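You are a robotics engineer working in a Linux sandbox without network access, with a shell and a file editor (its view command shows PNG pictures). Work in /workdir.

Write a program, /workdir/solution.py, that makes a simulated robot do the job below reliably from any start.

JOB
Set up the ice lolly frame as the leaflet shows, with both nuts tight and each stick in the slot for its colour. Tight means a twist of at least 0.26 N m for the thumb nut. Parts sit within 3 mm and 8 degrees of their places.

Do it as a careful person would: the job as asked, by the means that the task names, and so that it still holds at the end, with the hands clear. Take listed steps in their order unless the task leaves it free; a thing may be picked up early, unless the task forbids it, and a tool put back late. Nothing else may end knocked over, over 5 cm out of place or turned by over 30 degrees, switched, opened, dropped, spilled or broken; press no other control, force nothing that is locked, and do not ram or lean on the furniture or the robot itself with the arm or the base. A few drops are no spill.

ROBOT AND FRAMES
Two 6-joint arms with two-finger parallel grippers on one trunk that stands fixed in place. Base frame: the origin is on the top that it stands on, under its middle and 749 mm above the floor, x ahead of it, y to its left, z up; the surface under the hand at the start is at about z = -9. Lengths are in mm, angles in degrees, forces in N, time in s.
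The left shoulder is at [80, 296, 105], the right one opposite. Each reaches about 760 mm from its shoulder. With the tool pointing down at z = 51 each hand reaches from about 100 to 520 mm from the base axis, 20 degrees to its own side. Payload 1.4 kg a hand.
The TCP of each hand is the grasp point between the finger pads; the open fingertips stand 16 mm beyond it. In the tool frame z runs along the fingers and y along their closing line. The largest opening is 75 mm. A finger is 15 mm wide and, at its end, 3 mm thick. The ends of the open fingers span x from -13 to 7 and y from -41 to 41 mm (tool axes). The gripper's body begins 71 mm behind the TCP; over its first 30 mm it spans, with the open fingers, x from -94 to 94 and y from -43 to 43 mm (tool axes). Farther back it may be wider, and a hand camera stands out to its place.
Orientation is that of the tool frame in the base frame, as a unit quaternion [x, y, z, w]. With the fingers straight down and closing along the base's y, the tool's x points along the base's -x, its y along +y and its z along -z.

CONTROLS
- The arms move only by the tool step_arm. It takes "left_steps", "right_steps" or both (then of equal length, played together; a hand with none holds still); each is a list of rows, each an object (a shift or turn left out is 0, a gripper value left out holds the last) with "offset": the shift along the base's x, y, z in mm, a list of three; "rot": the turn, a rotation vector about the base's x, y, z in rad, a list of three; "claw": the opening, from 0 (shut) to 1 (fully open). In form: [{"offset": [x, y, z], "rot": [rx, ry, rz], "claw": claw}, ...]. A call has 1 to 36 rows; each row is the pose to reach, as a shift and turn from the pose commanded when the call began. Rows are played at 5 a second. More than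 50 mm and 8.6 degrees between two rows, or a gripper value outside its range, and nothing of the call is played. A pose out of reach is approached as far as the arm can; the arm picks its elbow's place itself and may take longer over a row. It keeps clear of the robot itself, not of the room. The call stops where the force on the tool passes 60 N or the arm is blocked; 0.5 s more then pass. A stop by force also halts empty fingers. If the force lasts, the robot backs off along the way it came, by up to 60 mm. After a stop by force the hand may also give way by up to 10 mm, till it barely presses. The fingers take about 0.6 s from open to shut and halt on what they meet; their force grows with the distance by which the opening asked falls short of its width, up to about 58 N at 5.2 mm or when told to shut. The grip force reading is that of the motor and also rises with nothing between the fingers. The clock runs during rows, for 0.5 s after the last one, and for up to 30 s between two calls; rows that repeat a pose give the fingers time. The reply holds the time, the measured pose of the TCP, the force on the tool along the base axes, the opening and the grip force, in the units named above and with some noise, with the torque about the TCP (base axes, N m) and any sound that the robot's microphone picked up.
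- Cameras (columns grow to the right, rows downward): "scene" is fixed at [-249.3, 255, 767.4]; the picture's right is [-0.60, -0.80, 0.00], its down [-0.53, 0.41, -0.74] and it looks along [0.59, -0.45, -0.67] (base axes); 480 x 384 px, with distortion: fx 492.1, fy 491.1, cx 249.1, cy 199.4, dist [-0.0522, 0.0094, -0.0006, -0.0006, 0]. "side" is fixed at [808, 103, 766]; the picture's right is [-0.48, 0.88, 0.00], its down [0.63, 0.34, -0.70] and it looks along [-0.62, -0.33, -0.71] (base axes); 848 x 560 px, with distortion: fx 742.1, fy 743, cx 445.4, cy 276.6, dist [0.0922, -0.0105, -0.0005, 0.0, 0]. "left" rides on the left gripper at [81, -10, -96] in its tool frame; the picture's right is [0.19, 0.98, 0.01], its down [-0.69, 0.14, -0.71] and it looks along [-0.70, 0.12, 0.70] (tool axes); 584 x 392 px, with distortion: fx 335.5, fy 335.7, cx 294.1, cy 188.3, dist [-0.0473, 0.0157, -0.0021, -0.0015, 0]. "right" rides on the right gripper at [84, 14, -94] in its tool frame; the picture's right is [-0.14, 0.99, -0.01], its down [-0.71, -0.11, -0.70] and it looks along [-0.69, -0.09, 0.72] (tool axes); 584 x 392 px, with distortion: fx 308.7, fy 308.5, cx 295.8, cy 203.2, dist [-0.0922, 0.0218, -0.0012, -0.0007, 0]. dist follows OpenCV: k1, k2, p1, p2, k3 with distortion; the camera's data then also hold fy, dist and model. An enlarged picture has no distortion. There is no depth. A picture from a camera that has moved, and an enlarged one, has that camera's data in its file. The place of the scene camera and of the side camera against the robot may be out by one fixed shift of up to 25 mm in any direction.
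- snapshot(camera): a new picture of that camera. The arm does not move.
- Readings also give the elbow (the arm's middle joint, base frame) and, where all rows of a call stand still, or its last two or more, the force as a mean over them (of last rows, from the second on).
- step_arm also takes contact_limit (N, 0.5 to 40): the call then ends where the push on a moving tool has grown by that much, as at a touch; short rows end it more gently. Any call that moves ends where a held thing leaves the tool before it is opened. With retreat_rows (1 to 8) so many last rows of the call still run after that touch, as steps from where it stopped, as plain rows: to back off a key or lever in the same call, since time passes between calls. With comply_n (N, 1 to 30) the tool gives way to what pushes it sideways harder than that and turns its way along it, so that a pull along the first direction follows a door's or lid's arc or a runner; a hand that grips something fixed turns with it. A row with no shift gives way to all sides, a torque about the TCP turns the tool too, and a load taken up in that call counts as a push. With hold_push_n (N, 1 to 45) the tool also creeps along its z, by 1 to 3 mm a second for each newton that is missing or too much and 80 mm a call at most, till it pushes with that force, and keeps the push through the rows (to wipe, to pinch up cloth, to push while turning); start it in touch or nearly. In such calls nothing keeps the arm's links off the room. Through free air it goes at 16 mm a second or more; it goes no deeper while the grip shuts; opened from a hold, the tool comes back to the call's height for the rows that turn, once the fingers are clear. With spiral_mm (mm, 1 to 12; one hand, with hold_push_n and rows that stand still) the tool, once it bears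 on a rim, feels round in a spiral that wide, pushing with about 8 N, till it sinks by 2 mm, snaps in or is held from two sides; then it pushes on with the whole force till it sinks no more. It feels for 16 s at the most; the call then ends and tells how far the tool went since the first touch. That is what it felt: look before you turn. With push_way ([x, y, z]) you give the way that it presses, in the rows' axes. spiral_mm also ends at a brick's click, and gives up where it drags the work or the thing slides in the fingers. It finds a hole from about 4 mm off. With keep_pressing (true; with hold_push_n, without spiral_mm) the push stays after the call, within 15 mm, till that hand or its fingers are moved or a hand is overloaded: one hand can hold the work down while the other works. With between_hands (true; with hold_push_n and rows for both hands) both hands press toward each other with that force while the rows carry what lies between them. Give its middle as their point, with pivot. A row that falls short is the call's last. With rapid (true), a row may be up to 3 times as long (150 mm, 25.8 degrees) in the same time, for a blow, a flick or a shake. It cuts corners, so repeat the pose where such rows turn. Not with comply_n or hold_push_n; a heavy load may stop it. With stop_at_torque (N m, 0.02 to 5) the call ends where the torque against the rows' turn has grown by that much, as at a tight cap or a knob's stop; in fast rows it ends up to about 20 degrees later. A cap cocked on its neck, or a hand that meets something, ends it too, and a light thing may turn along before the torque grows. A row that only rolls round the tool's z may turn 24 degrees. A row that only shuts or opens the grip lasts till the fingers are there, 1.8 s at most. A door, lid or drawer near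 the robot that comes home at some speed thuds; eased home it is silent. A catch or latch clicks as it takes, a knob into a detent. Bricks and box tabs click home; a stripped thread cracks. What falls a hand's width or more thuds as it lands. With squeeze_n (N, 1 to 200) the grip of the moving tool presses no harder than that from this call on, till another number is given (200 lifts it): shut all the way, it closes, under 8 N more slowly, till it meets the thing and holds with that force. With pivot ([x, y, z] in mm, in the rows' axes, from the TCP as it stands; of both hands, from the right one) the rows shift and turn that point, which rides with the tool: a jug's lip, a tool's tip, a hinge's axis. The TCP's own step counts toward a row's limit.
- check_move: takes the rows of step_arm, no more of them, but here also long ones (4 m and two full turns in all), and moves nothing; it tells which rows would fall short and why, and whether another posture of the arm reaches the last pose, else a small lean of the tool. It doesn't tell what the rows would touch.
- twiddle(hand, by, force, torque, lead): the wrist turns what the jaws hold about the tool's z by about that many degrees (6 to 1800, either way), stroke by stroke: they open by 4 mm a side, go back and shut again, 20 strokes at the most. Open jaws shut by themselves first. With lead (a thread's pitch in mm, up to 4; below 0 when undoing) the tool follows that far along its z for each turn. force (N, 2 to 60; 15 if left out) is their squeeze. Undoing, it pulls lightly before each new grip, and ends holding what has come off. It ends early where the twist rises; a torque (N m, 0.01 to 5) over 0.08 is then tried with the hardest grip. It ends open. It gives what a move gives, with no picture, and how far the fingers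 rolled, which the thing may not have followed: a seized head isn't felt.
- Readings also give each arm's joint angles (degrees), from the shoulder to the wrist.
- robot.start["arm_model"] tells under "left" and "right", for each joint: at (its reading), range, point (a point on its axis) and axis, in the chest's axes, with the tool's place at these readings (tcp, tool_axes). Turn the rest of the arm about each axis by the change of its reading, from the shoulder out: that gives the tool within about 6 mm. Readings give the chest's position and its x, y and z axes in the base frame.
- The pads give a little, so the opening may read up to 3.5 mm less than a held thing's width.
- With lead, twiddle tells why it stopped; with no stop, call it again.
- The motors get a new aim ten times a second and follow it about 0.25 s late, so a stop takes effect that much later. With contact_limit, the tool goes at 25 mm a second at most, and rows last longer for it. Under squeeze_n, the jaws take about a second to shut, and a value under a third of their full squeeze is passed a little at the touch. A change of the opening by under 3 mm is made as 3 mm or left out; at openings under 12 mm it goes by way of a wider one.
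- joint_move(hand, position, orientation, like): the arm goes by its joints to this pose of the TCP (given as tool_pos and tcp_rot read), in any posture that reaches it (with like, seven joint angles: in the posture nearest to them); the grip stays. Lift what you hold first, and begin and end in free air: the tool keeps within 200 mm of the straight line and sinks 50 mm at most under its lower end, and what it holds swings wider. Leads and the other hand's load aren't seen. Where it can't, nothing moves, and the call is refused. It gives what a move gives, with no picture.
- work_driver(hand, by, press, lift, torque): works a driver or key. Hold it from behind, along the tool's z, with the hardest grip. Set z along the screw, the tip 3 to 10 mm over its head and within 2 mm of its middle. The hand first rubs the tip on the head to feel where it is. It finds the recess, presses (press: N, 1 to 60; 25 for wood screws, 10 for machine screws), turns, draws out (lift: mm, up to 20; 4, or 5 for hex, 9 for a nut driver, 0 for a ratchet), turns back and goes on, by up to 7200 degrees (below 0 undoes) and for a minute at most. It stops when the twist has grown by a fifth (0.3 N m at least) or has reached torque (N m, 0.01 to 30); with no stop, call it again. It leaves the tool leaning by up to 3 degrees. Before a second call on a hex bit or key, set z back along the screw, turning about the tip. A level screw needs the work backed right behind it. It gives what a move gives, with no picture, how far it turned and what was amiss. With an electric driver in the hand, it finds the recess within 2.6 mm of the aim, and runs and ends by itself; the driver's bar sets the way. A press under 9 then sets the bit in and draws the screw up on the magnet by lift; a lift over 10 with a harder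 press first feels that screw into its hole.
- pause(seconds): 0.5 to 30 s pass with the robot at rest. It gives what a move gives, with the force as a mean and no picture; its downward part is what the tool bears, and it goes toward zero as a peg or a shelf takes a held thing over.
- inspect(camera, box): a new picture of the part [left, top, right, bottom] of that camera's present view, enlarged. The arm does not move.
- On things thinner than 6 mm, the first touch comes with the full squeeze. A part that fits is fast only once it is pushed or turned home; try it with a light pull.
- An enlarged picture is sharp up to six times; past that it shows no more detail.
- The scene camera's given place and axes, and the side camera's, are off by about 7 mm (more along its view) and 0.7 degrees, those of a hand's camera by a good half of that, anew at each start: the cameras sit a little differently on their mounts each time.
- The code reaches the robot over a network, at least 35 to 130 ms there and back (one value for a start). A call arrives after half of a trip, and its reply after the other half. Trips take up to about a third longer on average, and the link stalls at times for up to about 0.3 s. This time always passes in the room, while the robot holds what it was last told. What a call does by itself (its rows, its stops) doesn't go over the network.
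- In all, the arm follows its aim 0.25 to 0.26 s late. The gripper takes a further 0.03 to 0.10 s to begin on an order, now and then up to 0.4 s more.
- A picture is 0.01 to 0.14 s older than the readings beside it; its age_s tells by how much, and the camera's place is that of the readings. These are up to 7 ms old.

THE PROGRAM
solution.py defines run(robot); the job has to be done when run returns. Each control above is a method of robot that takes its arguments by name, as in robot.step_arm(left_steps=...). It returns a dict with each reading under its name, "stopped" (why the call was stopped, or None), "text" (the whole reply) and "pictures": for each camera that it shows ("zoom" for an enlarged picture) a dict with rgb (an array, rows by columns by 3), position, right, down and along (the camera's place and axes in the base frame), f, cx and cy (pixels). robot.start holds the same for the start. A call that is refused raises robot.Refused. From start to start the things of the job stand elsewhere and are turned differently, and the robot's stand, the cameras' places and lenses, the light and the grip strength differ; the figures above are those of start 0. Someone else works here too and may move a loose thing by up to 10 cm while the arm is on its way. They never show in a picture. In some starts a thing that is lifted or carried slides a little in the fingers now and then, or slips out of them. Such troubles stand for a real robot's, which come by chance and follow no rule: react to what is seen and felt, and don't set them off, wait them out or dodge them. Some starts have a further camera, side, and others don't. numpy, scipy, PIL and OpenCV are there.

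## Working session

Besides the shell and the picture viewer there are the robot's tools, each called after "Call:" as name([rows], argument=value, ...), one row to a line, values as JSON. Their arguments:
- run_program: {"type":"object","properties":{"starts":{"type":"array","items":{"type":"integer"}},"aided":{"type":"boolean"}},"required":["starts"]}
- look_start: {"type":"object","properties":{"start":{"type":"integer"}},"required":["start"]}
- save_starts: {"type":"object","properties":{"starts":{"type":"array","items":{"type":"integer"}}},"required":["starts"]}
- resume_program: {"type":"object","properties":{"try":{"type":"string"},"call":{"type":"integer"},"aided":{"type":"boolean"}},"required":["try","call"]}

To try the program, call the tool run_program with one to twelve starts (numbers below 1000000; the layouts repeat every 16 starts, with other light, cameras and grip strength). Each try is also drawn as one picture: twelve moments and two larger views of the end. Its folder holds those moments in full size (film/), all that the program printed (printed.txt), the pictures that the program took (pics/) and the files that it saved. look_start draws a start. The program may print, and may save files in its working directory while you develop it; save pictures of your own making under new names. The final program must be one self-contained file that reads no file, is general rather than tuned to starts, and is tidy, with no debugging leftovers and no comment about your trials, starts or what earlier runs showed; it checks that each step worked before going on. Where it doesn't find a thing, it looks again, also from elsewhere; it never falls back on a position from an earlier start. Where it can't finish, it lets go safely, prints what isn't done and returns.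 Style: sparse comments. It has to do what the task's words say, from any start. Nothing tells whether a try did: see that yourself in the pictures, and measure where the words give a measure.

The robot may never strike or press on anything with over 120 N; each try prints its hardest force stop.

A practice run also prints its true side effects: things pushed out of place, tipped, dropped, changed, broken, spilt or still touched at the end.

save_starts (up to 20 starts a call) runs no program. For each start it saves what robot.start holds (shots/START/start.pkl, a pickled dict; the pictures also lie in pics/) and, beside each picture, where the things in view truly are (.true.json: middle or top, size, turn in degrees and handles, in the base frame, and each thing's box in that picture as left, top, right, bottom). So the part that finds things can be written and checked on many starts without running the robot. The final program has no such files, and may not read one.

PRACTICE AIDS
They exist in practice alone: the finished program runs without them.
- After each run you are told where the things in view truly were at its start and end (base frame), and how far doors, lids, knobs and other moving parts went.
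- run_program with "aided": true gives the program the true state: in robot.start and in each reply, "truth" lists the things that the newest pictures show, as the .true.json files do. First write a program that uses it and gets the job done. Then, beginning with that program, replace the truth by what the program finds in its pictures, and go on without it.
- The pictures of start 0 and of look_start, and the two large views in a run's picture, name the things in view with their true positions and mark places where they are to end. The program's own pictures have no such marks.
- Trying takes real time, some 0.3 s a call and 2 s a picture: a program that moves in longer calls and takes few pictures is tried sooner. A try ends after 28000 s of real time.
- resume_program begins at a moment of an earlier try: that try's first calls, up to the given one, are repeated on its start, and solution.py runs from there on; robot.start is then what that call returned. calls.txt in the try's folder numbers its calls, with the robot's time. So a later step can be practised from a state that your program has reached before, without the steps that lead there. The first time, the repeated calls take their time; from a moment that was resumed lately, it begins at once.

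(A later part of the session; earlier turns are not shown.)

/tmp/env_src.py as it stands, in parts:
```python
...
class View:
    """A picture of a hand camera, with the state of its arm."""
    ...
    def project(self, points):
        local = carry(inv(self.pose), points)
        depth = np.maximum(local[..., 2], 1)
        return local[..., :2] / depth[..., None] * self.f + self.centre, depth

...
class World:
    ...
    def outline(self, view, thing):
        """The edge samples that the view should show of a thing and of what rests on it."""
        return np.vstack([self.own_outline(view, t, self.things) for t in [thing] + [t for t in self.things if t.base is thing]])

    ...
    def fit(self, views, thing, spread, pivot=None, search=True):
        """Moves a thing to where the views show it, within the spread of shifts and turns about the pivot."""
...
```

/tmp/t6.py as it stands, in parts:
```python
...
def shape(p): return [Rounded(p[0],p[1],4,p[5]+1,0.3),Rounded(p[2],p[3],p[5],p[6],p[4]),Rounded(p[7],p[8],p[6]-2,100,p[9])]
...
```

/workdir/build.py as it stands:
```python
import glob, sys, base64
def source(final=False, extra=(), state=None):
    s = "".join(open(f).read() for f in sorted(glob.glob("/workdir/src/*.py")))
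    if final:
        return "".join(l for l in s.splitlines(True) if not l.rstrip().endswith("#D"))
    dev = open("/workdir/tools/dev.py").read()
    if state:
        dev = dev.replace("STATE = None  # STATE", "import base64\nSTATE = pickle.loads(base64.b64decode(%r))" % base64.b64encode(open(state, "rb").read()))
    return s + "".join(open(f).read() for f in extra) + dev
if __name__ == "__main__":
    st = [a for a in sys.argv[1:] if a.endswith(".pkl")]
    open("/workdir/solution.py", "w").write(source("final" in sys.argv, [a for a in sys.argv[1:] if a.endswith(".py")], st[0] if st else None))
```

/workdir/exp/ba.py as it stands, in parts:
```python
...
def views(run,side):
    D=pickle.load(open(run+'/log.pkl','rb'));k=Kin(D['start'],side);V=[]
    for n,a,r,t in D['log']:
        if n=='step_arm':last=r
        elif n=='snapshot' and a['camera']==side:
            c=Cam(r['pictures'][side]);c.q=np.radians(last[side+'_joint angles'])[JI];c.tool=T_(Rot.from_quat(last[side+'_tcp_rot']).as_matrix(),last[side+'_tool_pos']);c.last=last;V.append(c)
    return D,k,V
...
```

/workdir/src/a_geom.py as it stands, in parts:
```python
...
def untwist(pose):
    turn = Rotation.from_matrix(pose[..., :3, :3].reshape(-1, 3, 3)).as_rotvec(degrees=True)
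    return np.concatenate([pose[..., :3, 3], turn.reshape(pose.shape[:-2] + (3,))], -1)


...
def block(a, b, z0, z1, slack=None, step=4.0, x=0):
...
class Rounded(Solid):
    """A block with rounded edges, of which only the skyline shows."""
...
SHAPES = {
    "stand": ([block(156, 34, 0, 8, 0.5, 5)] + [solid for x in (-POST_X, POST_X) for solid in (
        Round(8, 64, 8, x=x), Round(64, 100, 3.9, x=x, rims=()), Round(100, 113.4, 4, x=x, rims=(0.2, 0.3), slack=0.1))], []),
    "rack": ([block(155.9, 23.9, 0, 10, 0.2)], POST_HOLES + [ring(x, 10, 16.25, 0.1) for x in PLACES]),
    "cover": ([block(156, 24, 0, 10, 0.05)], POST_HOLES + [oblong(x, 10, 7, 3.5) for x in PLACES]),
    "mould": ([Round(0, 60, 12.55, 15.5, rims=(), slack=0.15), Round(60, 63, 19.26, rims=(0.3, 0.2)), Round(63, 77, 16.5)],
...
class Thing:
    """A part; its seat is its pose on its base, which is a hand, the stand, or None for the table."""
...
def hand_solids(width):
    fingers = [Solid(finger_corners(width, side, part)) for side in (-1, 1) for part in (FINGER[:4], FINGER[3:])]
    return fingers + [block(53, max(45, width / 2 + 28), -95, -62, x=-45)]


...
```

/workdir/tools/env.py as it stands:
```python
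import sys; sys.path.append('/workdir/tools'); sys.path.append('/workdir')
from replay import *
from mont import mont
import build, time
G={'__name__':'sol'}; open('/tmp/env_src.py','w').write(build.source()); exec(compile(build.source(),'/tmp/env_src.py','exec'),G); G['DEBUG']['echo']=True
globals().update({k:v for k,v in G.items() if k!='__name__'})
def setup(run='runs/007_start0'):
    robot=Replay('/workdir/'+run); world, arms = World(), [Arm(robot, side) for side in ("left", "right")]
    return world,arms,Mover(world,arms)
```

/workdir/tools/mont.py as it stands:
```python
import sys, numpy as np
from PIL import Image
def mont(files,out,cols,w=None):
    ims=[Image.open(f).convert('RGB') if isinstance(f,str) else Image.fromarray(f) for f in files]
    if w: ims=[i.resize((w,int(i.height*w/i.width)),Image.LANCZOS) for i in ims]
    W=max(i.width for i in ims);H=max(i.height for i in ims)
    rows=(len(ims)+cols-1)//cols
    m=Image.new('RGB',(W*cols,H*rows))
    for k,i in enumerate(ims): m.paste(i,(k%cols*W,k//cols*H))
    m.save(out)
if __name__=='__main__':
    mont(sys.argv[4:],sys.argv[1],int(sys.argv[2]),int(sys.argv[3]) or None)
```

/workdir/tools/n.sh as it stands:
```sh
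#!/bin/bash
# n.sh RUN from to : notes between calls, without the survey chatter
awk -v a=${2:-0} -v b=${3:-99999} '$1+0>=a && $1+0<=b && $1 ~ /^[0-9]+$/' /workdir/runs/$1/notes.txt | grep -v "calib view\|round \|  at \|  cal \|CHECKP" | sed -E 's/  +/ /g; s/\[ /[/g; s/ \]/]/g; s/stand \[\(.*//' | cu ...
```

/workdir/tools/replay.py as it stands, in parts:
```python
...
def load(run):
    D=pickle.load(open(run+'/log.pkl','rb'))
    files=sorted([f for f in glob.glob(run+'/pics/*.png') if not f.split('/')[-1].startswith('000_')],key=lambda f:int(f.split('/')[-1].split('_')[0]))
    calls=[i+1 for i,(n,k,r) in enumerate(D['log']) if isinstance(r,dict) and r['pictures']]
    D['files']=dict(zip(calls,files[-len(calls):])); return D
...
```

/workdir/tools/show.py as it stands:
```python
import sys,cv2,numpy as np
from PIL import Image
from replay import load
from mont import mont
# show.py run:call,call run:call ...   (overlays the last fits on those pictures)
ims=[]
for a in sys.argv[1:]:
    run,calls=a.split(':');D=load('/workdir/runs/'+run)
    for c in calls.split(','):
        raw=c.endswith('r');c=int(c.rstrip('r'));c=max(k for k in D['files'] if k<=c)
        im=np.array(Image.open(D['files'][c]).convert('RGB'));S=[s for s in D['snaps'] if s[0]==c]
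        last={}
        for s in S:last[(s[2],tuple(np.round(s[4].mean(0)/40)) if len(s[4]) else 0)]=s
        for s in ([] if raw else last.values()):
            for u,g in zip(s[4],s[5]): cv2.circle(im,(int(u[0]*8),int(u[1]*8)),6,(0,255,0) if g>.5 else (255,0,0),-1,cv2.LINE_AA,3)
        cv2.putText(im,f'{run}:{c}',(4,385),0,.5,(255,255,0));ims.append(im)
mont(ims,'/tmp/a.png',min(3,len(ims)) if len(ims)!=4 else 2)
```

```bash
cd /workdir; tools/n.sh 016_start2 0 999 130 | grep -v "TRUE\| nut 0\.\|sight\|settle\|hold\|shut\|attempt 0" | sed 's/stopped right stopped in/stop/; s/(right hand).*//' ; grep "TRUE slotted" runs/016_start2/notes.txt | awk '{print $1,$11,$12}' | tr '\n' ' '
```

```text
4 STEP Step(kind='nut', colour=None, x=-143, z=107.6, entry=114.4) [0.0, 0.67, 0.0, 0.68]
4 pick nut right [214.25 -487.1 0. 0. -0. 0.06] tilt 10.00
18 stand 0.76 [1.14 0.68 -0.15 0. 0. 0.] [0.05 0.17 0.16 0.02 0.02 0.02]
25 entered [0.23 -1.15 -6.98 0.23 -1.15 -6.98] [6.6 5.5 4. -0.13 0.45 0.04]
26 down [0.54 -1.45 -0.18 -0.89 0.7 0.18] [6.1 5. 6.6 -0.13 0.54 0.03]
30 seated 0.97 [-1.23 -1.76 -0.45 0.11 -0.05 0.04]
30 STEP Step(kind='nut', colour=None, x=143, z=107.6, entry=114.4) [0.0, 0.7]
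30 pick nut right [300.53 -479.9 0. 0. 0. 0.29] tilt 10.00
45 stand 0.84 [-1.03 0.89 0.44 0.01 0. 0.] [0.11 0.06 0.23 0.02 0.02 0.02]
52 entered [-0.26 -0.41 -5.94 -0.26 -0.41 -5.94] [1.7 1. 1.3 -0.04 0.01 0.]
53 down [-0.28 0.01 -0.08 0.67 0.2 0.62] [4.9 0.5 2.4 -0.15 0.4 -0.06]
57 seated 0.98 [-0.32 -0.51 0.07 -0.1 -0.12 0.]
65 stroke 194.41 6.62 False 26.70 [4.3 -0.9 3. -0.1 0.08 0.03]
71 stroke 194.36 6.02 False 27.10 [4.7 -1.5 3.5 -0.01 0.21 0.08]
77 stroke 194.36 5.29 False 26.70 [2.6 -2.4 2.3 -0.07 -0.03 0.07]
83 stroke 194.54 4.40 False 27.10 [0. -0.4 1. -0.03 0.13 0.1]
89 stroke 194.31 3.81 False 26.70 [1. -0.7 1.4 -0.06 0.09 0.04]
95 stroke 194.28 3.13 False 27.10 [3.8 -1.2 3.8 -0.1 0.18 0.06]
101 stroke 194.36 2.40 False 26.70 [3.3 -0.4 1.8 -0.03 0.03 0.09]
107 stroke 194.46 1.66 False 27.10 [3.3 -1. 4.1 -0.14 -0.06 0.09]
113 stroke 194.27 1.10 False 26.70 [1.3 -1.4 0.1 -0.12 -0.35 0.09]
119 stop row 18 
119 stroke 133.82 0.70 True 27.10 [-3. 0.9 0.5 -0.1 0.06 -0.09]
121 tighten 1.50 [-0.19 0.1 -1.62 -0.15 -0.05 -1.62] [3.4 0.3 6.1 0.08 -0.01 0.03]
122 tighten 3.00 [-0.21 -0.18 -1.5 -0.37 0.18 -1.95] [-3.4 1.8 0.4 -0.05 -0.28 0.13]
123 tighten 4.50 [-0.22 -0.15 -1.35 -0.45 0.17 -2.25] [4.2 0. 4.9 -0.01 -0.08 0.14]
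124 tighten 6.00 [-0.24 -0.13 -1.29 -0.6 0.12 -2.43] [3.4 -0.3 5. 0.1 0.07 0.18]
125 tighten 7.50 [-0.08 0.07 -1.3 -0.45 0.14 -2.83] [0.2 -0.9 2. 0.25 -0.38 0.18]
126 tighten 9.00 [-0.3 -0.22 -1.29 -0.67 0.12 -2.56] [4.7 0.3 5. 0.02 0.06 0.2]
127 tighten 10.50 [-0.09 0.05 -1.69 -0.67 -0.01 -2.51] [3.9 -1.3 5.6 0.13 -0.04 0.22]
128 tighten 12.00 [0.02 0.34 -1.89 -0.58 0.03 -2.85] [2.6 -1.7 6.3 0.21 -0.3 0.19]
129 tighten 13.50 [-0.18 -0.23 -2.09 -0.53 0.11 -2.93] [-2.1 -0.1 2.4 0.15 -0.46 0.17]
130 tighten 15.00 [-0.38 -0.38 -2.17 -0.52 0.03 -2.63] [2.4 -1.2 6.5 0.09 -0.14 0.18]
131 tighten 16.50 [-0.46 -0.43 -2.07 -0.61 -0. -2.64] [-2.2 0.3 3.1 -0.02 -0.28 0.21]
132 tighten 18.00 [-0.11 -0. -2.47 -0.62 -0.09 -2.84] [1.7 -1.9 5.7 0.21 -0.32 0.21]
133 tighten 19.50 [-0.33 -0.04 -2.66 -0.7 -0.11 -2.65] [3.5 -1.4 9.5 0.07 0.09 0.28]
134 tighten 21.00 [-0.38 -0.12 -3.16 -0.6 0.12 -2.94] [-1. -0.3 6.2 0.06 -0.42 0.29]
147 stroke 183.53 5.61 False 26.90 [6.7 5.4 4.7 -0.24 0.26 0.01]
153 stroke 183.73 4.98 False 26.90 [5.9 4.7 4.4 -0.15 0.09 0.11]
159 stroke 183.64 4.45 False 26.90 [3.2 3.2 3.1 -0.1 0.13 0.08]
165 stroke 183.43 3.79 False 26.90 [2.4 2.8 2.5 0.13 -0.05 0.09]
171 stroke 183.64 2.91 False 27.10 [4.1 2.3 3.9 -0.07 0.09 0.07]
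177 stroke 183.74 2.23 False 27.10 [4.9 5.2 5.4 -0.16 0.11 0.05]
183 stroke 183.75 1.85 False 27.10 [0.5 -0.2 0.3 0.04 -0.02 0.03]
189 stroke 183.53 0.93 False 26.90 [5.4 4.5 4.1 -0.1 0.22 0.09]
195 stroke 183.69 0.12 False 26.90 [-0.2 -0.7 0.4 0.13 -0.2 0.08]
201 stop row 12 
201 stroke 81.60 -0.38 True 26.70 [2.6 2.7 3.3 -0.02 -0.19 -0.15]
203 tighten 1.50 [-0.24 0.13 -1.38 -0.23 -0.02 -1.47] [3.6 3.5 5.4 0. 0.22 0.07]
204 tighten 3.00 [-0.31 0.11 -1.41 -0.51 -0.06 -2.33] [3.9 2.5 5. -0.04 0.43 0.2]
205 tighten 4.50 [-0.25 0.04 -1.31 -0.53 -0.04 -2.5] [3.9 3.5 5.8 -0.02 0.33 0.22]
206 tighten 6.00 [-0.24 -0.03 -1.32 -0.5 -0.02 -2.64] [3.8 3.2 4.5 -0.02 0.28 0.21]
207 tighten 7.50 [-0.29 0.18 -1.33 -0.48 0. -2.72] [4.4 2.7 3.8 0.03 0.24 0.24]
208 tighten 9.00 [-0.27 0.04 -1.24 -0.6 -0.08 -2.96] [4.1 2. 5.7 -0.01 0.28 0.26]
209 tighten 10.50 [-0.37 0.18 -1.24 -0.55 -0.08 -2.85] [3.9 2.9 4.5 0.02 0.34 0.3]
210 tighten 12.00 [-0.22 0.05 -1.12 -0.59 -0.07 -3.2] [4.2 2.4 5.8 -0.03 0.3 0.32]
211 tighten 13.50 [-0.42 0.18 -1.6 -0.52 -0.02 -3.17] [4. 3.3 4.4 0.03 0.37 0.31]
212 tighten 15.00 [-0.25 0.33 -1.52 -0.56 -0.44 -3.37] [3.9 3. 5.9 -0.03 0.41 0.33]
213 tighten 16.50 [-0.22 0.47 -1.8 -0.51 -0.78 -3.24] [3.7 1.4 6.5 0.1 0.25 0.37]
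214 tighten 18.00 [-0.43 0.11 -2.16 -0.45 -0.75 -3.49] [-0.2 -1.4 2.3 0.09 0.23 0.34]
215 tighten 19.50 [-0.47 0.32 -2.44 -0.33 -0.75 -3.34] [0.6 -0.2 4.9 -0.21 0.21 0.44]
216 tighten 21.00 [-0.61 0.16 -2.86 -0.49 -0.75 -3.78] [-1. 0.1 4.3 -0.09 -0.03 0.39]
228 stop row 3 
228 stroke 10.31 0.29 True 26.90 [3.4 0.5 3.2 -0.08 0.21 -0.13]
230 tighten 1.50 [-0.1 -0.18 -1.37 -0.03 0.03 -1.38] [-0.5 0. 3.1 0.05 0.08 0.1]
231 tighten 3.00 [-0.17 -0.23 -1.38 0.02 0.02 -1.51] [-4.1 -0.4 -0.4 -0.03 -0.34 0.25]
232 tighten 4.50 [-0.03 -0.18 -1.41 -0.06 0.18 -1.7] [-4.3 -1.3 -0.8 0.08 -0.25 0.19]
233 tighten 6.00 [-0.03 -0.23 -1.33 -0.05 0.23 -1.91] [-4.4 -1.4 0.3 0.04 -0.32 0.22]
234 tighten 7.50 [0.14 -0.26 -1.35 -0.05 0.24 -2.18] [-4.7 -0.2 -0.7 -0.1 -0.37 0.23]
235 tighten 9.00 [0.18 -0.15 -1.44 0.09 0.16 -2.65] [1.5 0.3 3. 0.13 0.48 0.21]
236 tighten 10.50 [0.23 -0.11 -1.47 0.08 0.17 -2.45] [3.9 -0.2 5.5 0.09 0.49 0.18]
237 tighten 12.00 [0.27 -0.28 -1.31 -0.02 0.38 -2.19] [-3.6 0.1 0.8 -0.07 -0.42 0.32]
238 tighten 13.50 [0.33 -0.31 -1.29 0.13 0.19 -2.57] [-0.2 2.4 2.5 -0.04 0.4 0.21]
239 tighten 15.00 [0.31 -0.33 -1.35 0.04 0.38 -2.05] [-3.7 0.5 0.2 -0.14 -0.37 0.29]
240 tighten 16.50 [0.21 -0.36 -1.37 0.02 0.29 -2.29] [-3. 1.3 0.1 -0.13 -0.38 0.31]
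241 tighten 18.00 [0.4 -0.52 -1.59 0.03 0.3 -2.17] [-3.1 0.8 0.2 -0.16 -0.35 0.28]
242 tighten 19.50 [0.39 -0.38 -1.59 0.03 0.19 -2.95] [0.6 1.1 4.6 0.15 0.5 0.27]
243 tighten 21.00 [0.29 -0.43 -1.61 0.11 0.12 -2.9] [2.3 0.6 4.4 0.08 0.33 0.27]
244 tighten 22.50 [0.32 -0.38 -1.55 0.09 0.35 -2.94] [-2.5 -0.6 0.6 0.15 0.02 0.31]
251 stop row 2 
251 stroke 1.59 0.29 True 26.90 [4.1 1.1 2.8 -0.1 0.21 -0.21]
253 tighten 1.50 [-0.15 0.09 -1.11 0.3 0.02 -1.62] [1.7 -0.8 4.4 0. 0.53 -0.02]
254 tighten 3.00 [-0.07 -0.17 -1.18 0.25 0.08 -2.8] [-2.4 -1.2 1.1 0.07 0.03 0.21]
255 tighten 4.50 [0.03 -0.16 -1.25 0.11 0.19 -3.02] [-2.5 -1.6 1.1 0.04 -0.11 0.3]
256 tighten 6.00 [0.46 -0.13 -1.28 0.07 0.24 -3.21] [-0.2 -0.4 2.4 -0.01 0. 0.29]
257 tighten 7.50 [0.58 -0. -1.19 0.13 0.23 -3.47] [2. -0.2 2.7 0.06 0.43 0.27]
258 tighten 9.00 [0.7 -0.14 -1.13 0.08 0.3 -3.42] [-1.5 -0.7 1.3 0.07 0.19 0.27]
259 tighten 10.50 [0.77 -0.01 -1.13 0.14 0.29 -4.21] [0. 0. 2.1 0.02 0.49 0.37]
260 tighten 12.00 [0.68 -0.24 -1.65 0.17 0.3 -3.81] [-2.7 -0.8 1.1 0.06 0.05 0.39]
261 tighten 13.50 [0.61 -0.18 -2.1 0.01 0.37 -3.43] [1.6 0.8 3.2 0.04 -0.02 0.37]
262 tighten 15.00 [0.57 -0.14 -2.31 0.07 0.37 -4.18] [1.7 -0.1 5.7 0.12 0.5 0.37]
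263 tighten 16.50 [0.36 -0.26 -2.61 0.22 0.39 -4.09] [-1.6 -0.2 3.2 0.12 0.15 0.44]
264 tighten 18.00 [0.34 -0.32 -2.83 0.23 0.39 -4.13] [-1.3 -0.8 6.3 0.13 0.58 0.45]
265 tighten 19.50 [0.36 -0.21 -2.98 0.02 0.34 -3.71] [-3.1 0.2 4.7 0.06 0.04 0.4]
272 stop row 2 
272 stroke 2.34 0.33 True 27.10 [4.2 0.8 2.1 -0.06 0. -0.17]
274 tighten 1.50 [0.45 0.03 -1.14 0.18 0. -1.38] [0.4 0. 2.5 0.05 0.39 0.05]
275 tighten 3.00 [0.41 0.02 -1.11 0.14 0.06 -2.74] [-1.8 -1.1 2.1 0.04 0.16 0.16]
276 tighten 4.50 [0.18 -0.2 -1.29 -0.15 0.08 -3.47] [-4.3 -1.1 -0.4 0.08 -0.39 0.48]
277 tighten 6.00 [0.39 -0.53 -1.82 -0.24 0.14 -3.7] [-4.1 -1.1 0.4 -0.02 -0.42 0.44]
278 tighten 7.50 [0.96 -0.49 -1.92 -0.14 0.09 -3.94] [-3.4 -0.3 1.6 -0.07 -0.4 0.42]
279 tighten 9.00 [0.61 -0.6 -2.26 -0.23 0.21 -3.64] [-5. -1.4 1. 0.12 -0.43 0.49]
280 tighten 10.50 [0.63 -0.38 -2.56 -0.09 0.15 -3.88] [-1. -1.1 4. 0.23 -0.4 0.5]
281 tighten 12.00 [0.93 -0.39 -2.68 -0.08 0.21 -4.] [0.7 -0.1 7.1 0.08 0.1 0.46]
282 tighten 13.50 [0.95 -0.53 -3.09 -0.02 0.21 -4.52] [-1.9 0.2 5.7 -0.11 0.26 0.46]
294 stop row 3 
294 stroke 11.24 -0.88 True 26.70 [-4.7 -2.9 -0.1 -0.03 -0.1 -0.07]
296 tighten 1.50 [-0.11 -0.05 -1.56 -0.11 -0.06 -1.39] [3.5 2.8 6.9 -0.3 0.49 0.13]
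297 tighten 3.00 [0.04 0.12 -1.47 -0.32 0.06 -2.64] [3.8 3.4 5.9 -0.44 0.6 0.33]
298 tighten 4.50 [0.1 0.18 -1.55 -0.37 0.09 -3.36] [4.4 3.8 5.8 -0.44 0.54 0.49]
299 tighten 6.00 [-0.12 0.42 -1.69 -0.24 0.25 -3.55] [4.3 3.4 7.3 -0.4 0.65 0.54]
300 tighten 7.50 [-0.12 -0.14 -2.18 -0.33 0.29 -3.8] [-0.3 -0.9 1.7 -0.32 0.49 0.55]
301 tighten 9.00 [-0.11 0.07 -2.31 -0.25 0.44 -3.64] [0.1 -1.1 4.2 -0.33 0.55 0.58]
317 measured 0.75 [-1.28 -0.79 0.01 -0. -0.01 -0.35] [0.03 0.03 0.01 0.01 0.01 0.01]
317 STEP Step(kind='stick', colour='green', x=np.float64(-105.0), z=36, entry=101) [0.0, 0.47, 0.0, 0.45]
317 pick green stick right [315.36 -405.91 6.23 0.93 1.82 97.12] tilt 30.00
330 stand 0.86 [-0.68 -0.71 0.15 0. -0.01 -0.01] [0.06 0.16 0.19 0.02 0.02 0.02]
336 entered [-0.52 -4.05 -11.27 -0.52 -4.05 -11.27] [1.6 2.6 3.1 -0.02 -0.01 0.]
337 down [0.09 -2.43 1.18 -0.43 0.1 0.06] [0.2 0. 0.4 -0.02 -0.03 0.]
340 seated 0.90 [0.31 -0.68 -1.58 0.13 0.42 -0.07]
340 STEP Step(kind='stick', colour='yellow', x=np.float64(-63.0), z=36, entry=101) [0.0, 0.54, 0.0, 0.55]
340 pick yellow stick right [421.79 -395.06 6.23 0.03 0.73 102.21] tilt 20.00
353 stand 0.87 [0.56 0.72 0.23 0. 0. 0.] [0.05 0.14 0.18 0.02 0.02 0.02]
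359 stop row 9 
360 entered [-0.86 0.24 -4.8 -0.86 0.24 -4.8] [-1.3 -0.9 -1.3 0.01 0.03 -0.01]
360 attempt 1
364 stop row 9 
365 entered [-0.7 -0.79 -4.99 -0.7 -0.79 -4.99] [-1.8 -2.5 -0.1 -0.01 0.05 -0.03]
365 attempt 2
370 entered [-0.25 0.37 -12.66 -0.25 0.37 -12.66] [2.3 1.7 1.3 -0.01 0.02 0.03]
371 down [-0.26 0.23 0.3 0.41 0.43 -0.22] [0.6 -0.4 0.1 0. -0.08 -0.01]
374 seated 0.87 [-0.52 0.13 -0.23 0.59 -0.06 0.04]
374 STEP Step(kind='stick', colour='red', x=np.float64(-21.0), z=36, entry=101) [0.0, 0.53, 0.0, 0.55]
374 pick red stick right [279.6 -408.05 6.23 0.29 -0.76 91.96] tilt 20.00
387 stand 0.83 [-0.57 -0.21 -0.34 -0. -0.01 -0.01] [0.05 0.13 0.18 0.02 0.02 0.02]
391 stop row 9 
392 entered [0.01 -0.23 -4.14 0.01 -0.23 -4.14] [-1.6 -1.5 -0.8 0. 0.01 0.02]
392 attempt 1
397 stop row 8 
398 entered [-0.16 -0.95 -4.02 -0.16 -0.95 -4.02] [-2.8 -2.2 -1.2 -0.04 0.01 0.02]
398 attempt 2
405 entered [0.38 -0.91 -12.66 0.38 -0.91 -12.66] [2.2 1.1 2.4 -0.04 -0.01 -0.01]
406 down [0.78 1.28 -0.57 0.75 0.02 -0.08] [2. 2. 4.3 -0.06 0.03 -0.01]
409 seated 0.89 [-0.18 -1.17 -0.96 0.22 -0.25 0.18]
409 STEP Step(kind='stick', colour='red', x=np.float64(21.0), z=36, entry=101) [0.0, 0.58]
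409 pick red stick right [246.6 -413.14 6.23 -0. 1.15 95.96] tilt 20.00
422 stand 0.89 [0.23 -0.13 0.07 -0. -0.01 -0.01] [0.04 0.14 0.18 0.02 0.02 0.02]
427 entered [-0.28 -2.73 -12.8 -0.28 -2.73 -12.8] [0.4 -1.1 -0.4 0.02 0. 0.03]
428 down [-0.3 -1.43 -0.94 0.17 0.15 -0.1] [1.1 1.1 1.7 -0.05 0.05 0.]
431 seated 0.90 [0.42 0.16 -0.7 0.78 -0.24 -1.04]
431 STEP Step(kind='stick', colour='yellow', x=np.float64(63.0), z=36, entry=101) [0.0, 0.58]
431 pick yellow stick right [386.11 -398.58 6.23 -1.68 -1.12 99.48] tilt 20.00
443 stand 0.92 [0.22 0.68 0.29 0. -0. -0.01] [0.04 0.12 0.17 0.02 0.02 0.02]
448 stop row 9 
449 entered [-1.16 -0.9 -4.22 -1.16 -0.9 -4.22] [-2.5 -0.6 -1.7 -0.01 0.01 0.]
449 attempt 1
455 stop row 9 
456 entered [0.03 -1.3 -4.38 0.03 -1.3 -4.38] [-2.3 -0.8 -1.9 0.02 0. -0.03]
456 attempt 2
462 entered [0.21 0.24 -12.48 0.21 0.24 -12.48] [4.3 1.7 2.2 -0.03 0.03 -0.01]
463 down [0.84 0.55 -0.74 -0.05 -0.35 0.15] [3.1 0.4 4.8 -0.04 0.06 -0.07]
466 seated 0.91 [0.33 0.14 -0.04 0.79 -0.16 0.63]
466 STEP Step(kind='stick', colour='green', x=np.float64(105.0), z=36, entry=101) [0.0, 0.52]
466 pick green stick right [350.97 -402.14 6.23 -1.09 -0.91 99.44] tilt 20.00
479 stand 0.86 [-0.65 -1.08 -0.65 -0.01 -0.01 -0.01] [0.04 0.09 0.12 0.02 0.02 0.02]
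484 entered [0.47 -2.36 -11.78 0.47 -2.36 -11.78] [1.4 0.5 2.4 0.02 0.03 -0.01]
485 down [-0.08 -0.89 0.05 -0.1 0.22 0.27] [2.1 -1.7 3.9 0.01 0.05 0.01]
488 seated 0.89 [-1.04 -2.02 -2.5 -0.12 0.17 0.56]
489 real 1421.58 cpu 34.35
59 [94.0, 105.0] 62 [94.0, 105.0] 68 [94.0, 105.0] 74 [94.0, 105.0] 80 [94.0, 105.0] 86 [94.0, 105.0] 92 [94.0, 105.0] 98 [94.0, 105.0] 104 [94.0, 105.0] 110 [94.0, 105.0] 116 [94.0, 105.0] 141 [94.0, 105.0] 144 [94.0, 105.0] 150 [94.0, 105.0] 156 [94.0, 105.0] 162 [94.0, 105.0] 168 [94.0, 105.0] 174 [94.0, 105.0] 180 [94.0, 105.0] 186 [94.0, 105.0] 192 [94.0, 105.0] 198 [94.0, 105.0] 222 [94.0, 105.0] 225 [94.0, 105.0] 248 [94.0, 105.0] 269 [94.0, 105.0] 288 [94.0, 105.0] 291 [94.0, 105.0] 
```

View /workdir/runs/016_start2/film.png

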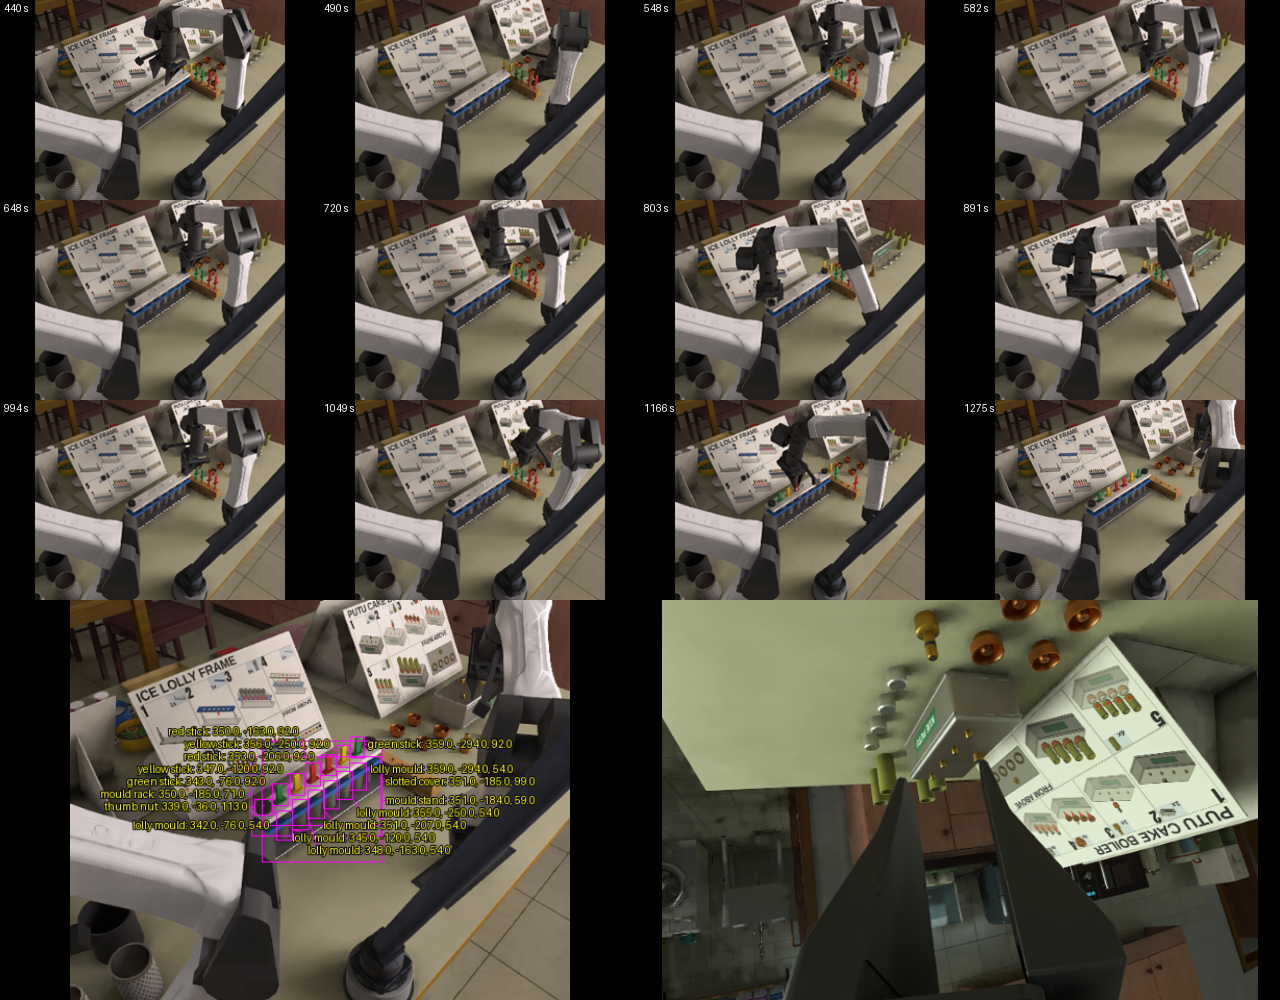

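```bash
cd /workdir && export OMP_NUM_THREADS=1 && python3 - <<'E'
import pickle
D=pickle.load(open('/workdir/runs/016_start2/log.pkl','rb'))
last=None;out=[]
for i,(n,k,r) in enumerate(D['log'][:310]):
    t=[t['foot_top_z'][1] for t in r.get('truth',[]) if t['name'][-5:] in('cover',)]
    if t and t!=last: out.append((i+1,t[0])); last=t
print(out)
last=None;out=[]
for i,(n,k,r) in enumerate(D['log'][:330]):
    t=[(int(t['centre'][1]),int(t['yaw'])) for t in r.get('truth',[]) if t['name'][-3:]=='nut']
    if t and t!=last and i>195: out.append((i+1,*t)); last=t
print(out)
E
tools/n.sh 016_start2 340 410 140 | grep "sight\|hold\|shut"; python3 tools/show.py 016_start2:342,346,350,355,360,360r; ls runs/016_start2 | grep state | tr '\n' ' '
```

```text
[(1, 105.0), (119, 111.0), (136, 105.0)]
[(197, (-36, 96)), (200, (-36, 97)), (201, (-36, 16)), (205, (-36, 14)), (206, (-36, 13)), (207, (-36, 12)), (208, (-36, 10)), (209, (-36, 9)), (210, (-36, 8)), (211, (-36, 6)), (212, (-36, 5)), (213, (-36, 4)), (214, (-36, 3)), (215, (-36, 1)), (216, (-36, 0)), (298, (-36, -1)), (299, (-36, -2)), (300, (-36, -3)), (301, (-36, -5))]
342 sight yellow stick 0.85 [1.52 2.21 -0.08 -0.75 -0.52 -5.77]
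344 sight yellow stick 0.75 [-0.89 0.6 -0.02 0.31 0.02 -1.23]
346 sight yellow stick 0.86 [-1.51 0.47 -0. 0.45 1.29 2.47]
348 shut 14.00 [0.36 -0.93 0.01 0.03 0.15 0.25] [0.19 -0.33 0.42 0.01 0. -0.03]
350 hold yellow stick 14.00 [0.84 0.86] [2.71 0.17 -3.65 0.39 -1.79 0.28] SLID
352 hold yellow stick 14.00 [0.84 0.79] [0.65 0.26 -0.05 -0.02 0.3 0.01] 
355 hold yellow stick 14.00 [0.84 0.79] [0.39 0.04 -0.07 -0.05 0.14 -0.02] 
360 hold yellow stick 14.00 [0.87 0.83] [0.88 0.04 0.11 -0.08 0.28 -0.04] 
362 hold yellow stick 14.00 [0.85 0.8] [0.5 0.26 -0.09 -0.06 0.43 -0.02] 
365 hold yellow stick 14.00 [0.89 0.84] [0.71 0.26 0.03 0.02 0.42 -0.01] 
367 hold yellow stick 14.00 [0.83 0.78] [0.64 0.06 0.05 -0.15 0.38 -0.17] 
370 hold yellow stick 14.00 [0.86 0.83] [0.84 0.41 0.16 -0.07 0.38 -0.09] 
376 sight red stick 0.80 [-1.65 0.77 -0.01 0.21 1.58 2.08]
378 sight red stick 0.87 [-1.08 0.45 -0. 0.36 0.77 -0.16]
380 sight red stick 0.87 [1.58 -0.1 0.03 0.07 -1.27 5.96]
382 shut 13.80 [-0.73 0.34 0.39 0.36 0.22 0.2] [0.38 0.32 0.52 0.04 0.01 0.01]
384 hold red stick 13.80 [0.83 0.88] [2.38 0.04 -2.78 -1.15 -2.31 -0.77] SLID
386 hold red stick 13.80 [0.83 0.79] [-0.08 -0.1 -0.41 0.11 0.86 -0.26] 
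389 hold red stick 13.80 [0.84 0.79] [0.85 -0.27 -0.23 0.19 0.72 -0.25] 
392 hold red stick 13.80 [0.91 0.85] [-0.14 0.27 -0.05 -0.04 -0.43 -0.24] 
394 hold red stick 13.80 [0.84 0.77] [0.24 0.08 -0.12 0.19 0.7 -0.04] 
398 hold red stick 13.80 [0.92 0.86] [0.1 0.14 -0.04 0.26 0.04 -0.12] 
400 hold red stick 13.80 [0.84 0.78] [0.15 0.21 -0.04 0.18 0. -0.24] 
405 hold red stick 13.80 [0.85 0.77] [0.17 0.31 -0.18 0.2 0.02 -0.27] 
state_271.pkl state_297.pkl state_324.pkl state_406.pkl state_487.pkl state_553.pkl state_584.pkl state_607.pkl state_641.pkl state_676.pkl state_698.pkl state_733.pkl 
```

View /tmp/a.png

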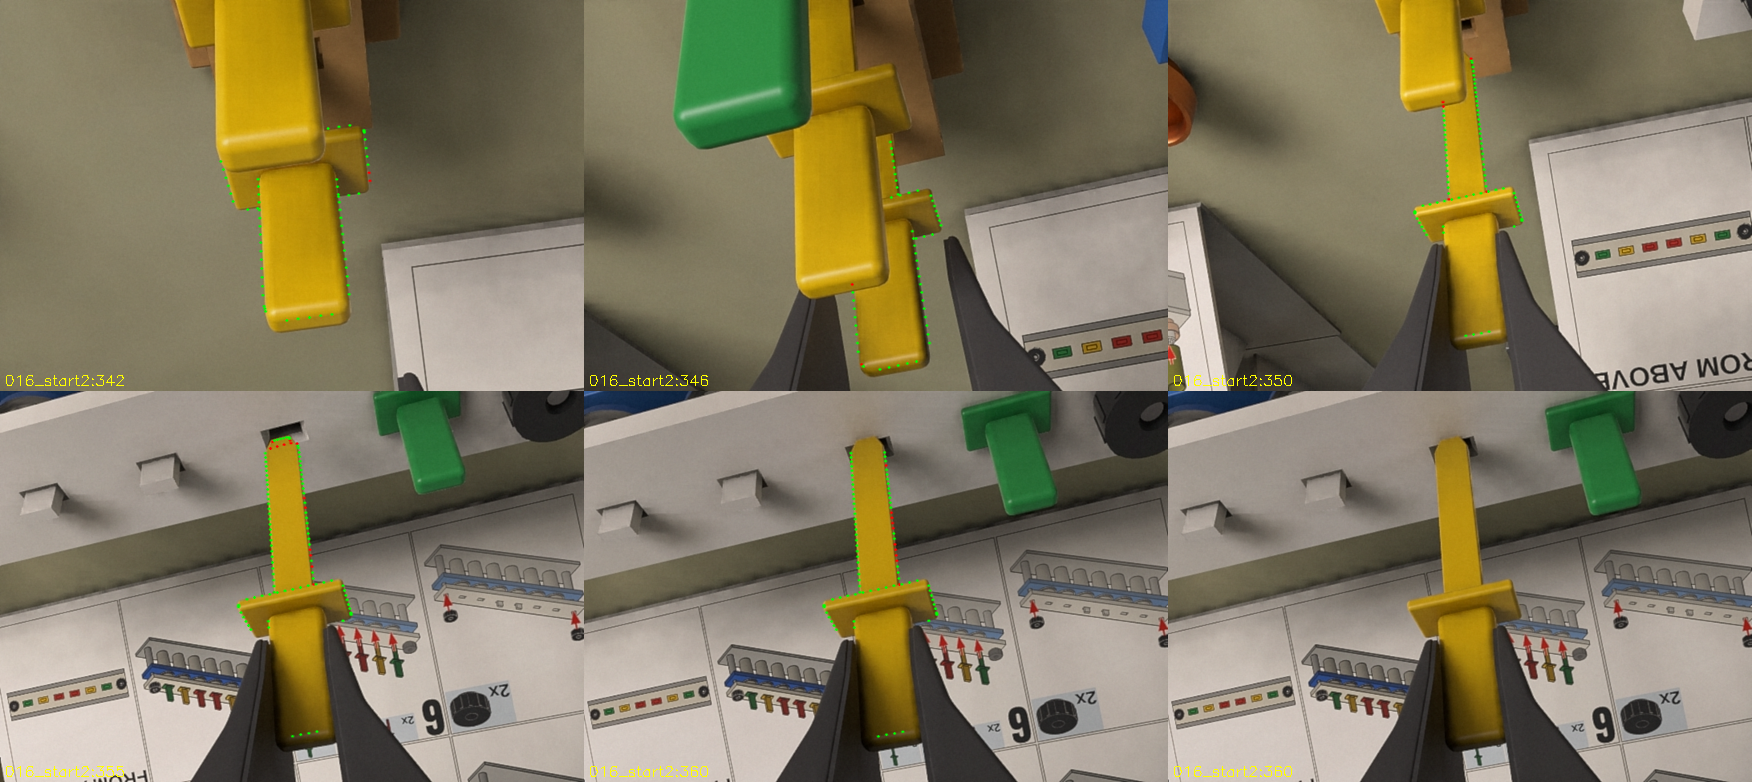

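```bash
cd /workdir && export OMP_NUM_THREADS=1 && cat > /tmp/t.py <<'E'
import sys; sys.path.append('/workdir/tools')
from env import *
import pickle
world,arms,mover=setup('runs/009_start2')
s,out=pickle.load(open('/workdir/runs/012_start2/views.pkl','rb')); world.scale=s
def mk(rgb,f,c,pose):
    v=View.__new__(View); v.rgb,v.f,v.centre,v.pose=rgb,f,c,pose; v.size=np.array(rgb.shape[1::-1]); v.arm=arms[1]; v.hand=hand_solids(0); v.call=0; return v
pose,vs=out['near']; vs=[mk(*v) for v in vs]
ims=[]
for fl,top in ((65,100),(63,100),(62,100),(61,100),(62,101),(62,99),(63,101)):
    SHAPES['stick']=([Rounded(5, 1.5, 4, fl+1, 0.2), Rounded(13, 7, fl, fl+3, 1), Rounded(7, 3, fl+1, top, 1.9), block(2.7, 0.8, 0, 4)],SHAPES['stick'][1])
    t=Thing('stick',pose,'red'); world.things=[t]
    q=world.fit(vs,t,(2,2,2,1,1,3)); p=t.pose; qs=[]
    for v in vs:
        t.pose=p; qs.append(world.fit([v],t,(.5,.5,.5,.05,.05,.05)))
        if (fl,top)==(62,100):
            im=v.rgb.copy(); e=world.outline(v,t)
            for u in v.project(e[:,:3])[0]: cv2.circle(im,(int(u[0]*8),int(u[1]*8)),6,(0,255,0),-1,cv2.LINE_AA,3)
            ims.append(im)
    print(fl,top,round(q,3),untwist(p),np.mean(qs).round(3))
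mont(ims[:3],'/tmp/a.png',3)
E
python3 /tmp/t.py; grep -h SOUND runs/*/notes.txt | head; python3 - <<'E'
import pickle,glob,re,collections
c=collections.Counter()
for f in glob.glob('/workdir/runs/0[01]*/log.pkl'):
    for n,k,r in pickle.load(open(f,'rb'))['log']:
        if isinstance(r,dict):
            for key in r: c[key]+=1
print(c)
E
```

```text
65 100 0.546 [ 244.93 -413.45    3.85    0.89    1.65   96.16] 0.645
63 100 0.568 [ 244.7  -413.47    5.89    1.06    1.82   95.91] 0.667
62 100 0.575 [ 244.89 -413.36    6.91    1.01    1.67   96.06] 0.679
61 100 0.563 [ 245.23 -413.35    7.92    0.83    1.5    96.26] 0.668
62 101 0.561 [ 245.1  -413.43    6.94    0.8     1.61   96.11] 0.66
62 99 0.57 [ 244.85 -413.41    6.9     1.01    1.72   95.95] 0.673
63 101 0.573 [ 244.82 -413.45    5.85    1.      1.74   95.86] 0.674Traceback (most recent call last):
  File "<stdin>", line 4, in <module>
ValueError: too many values to unpack (expected 3)
```

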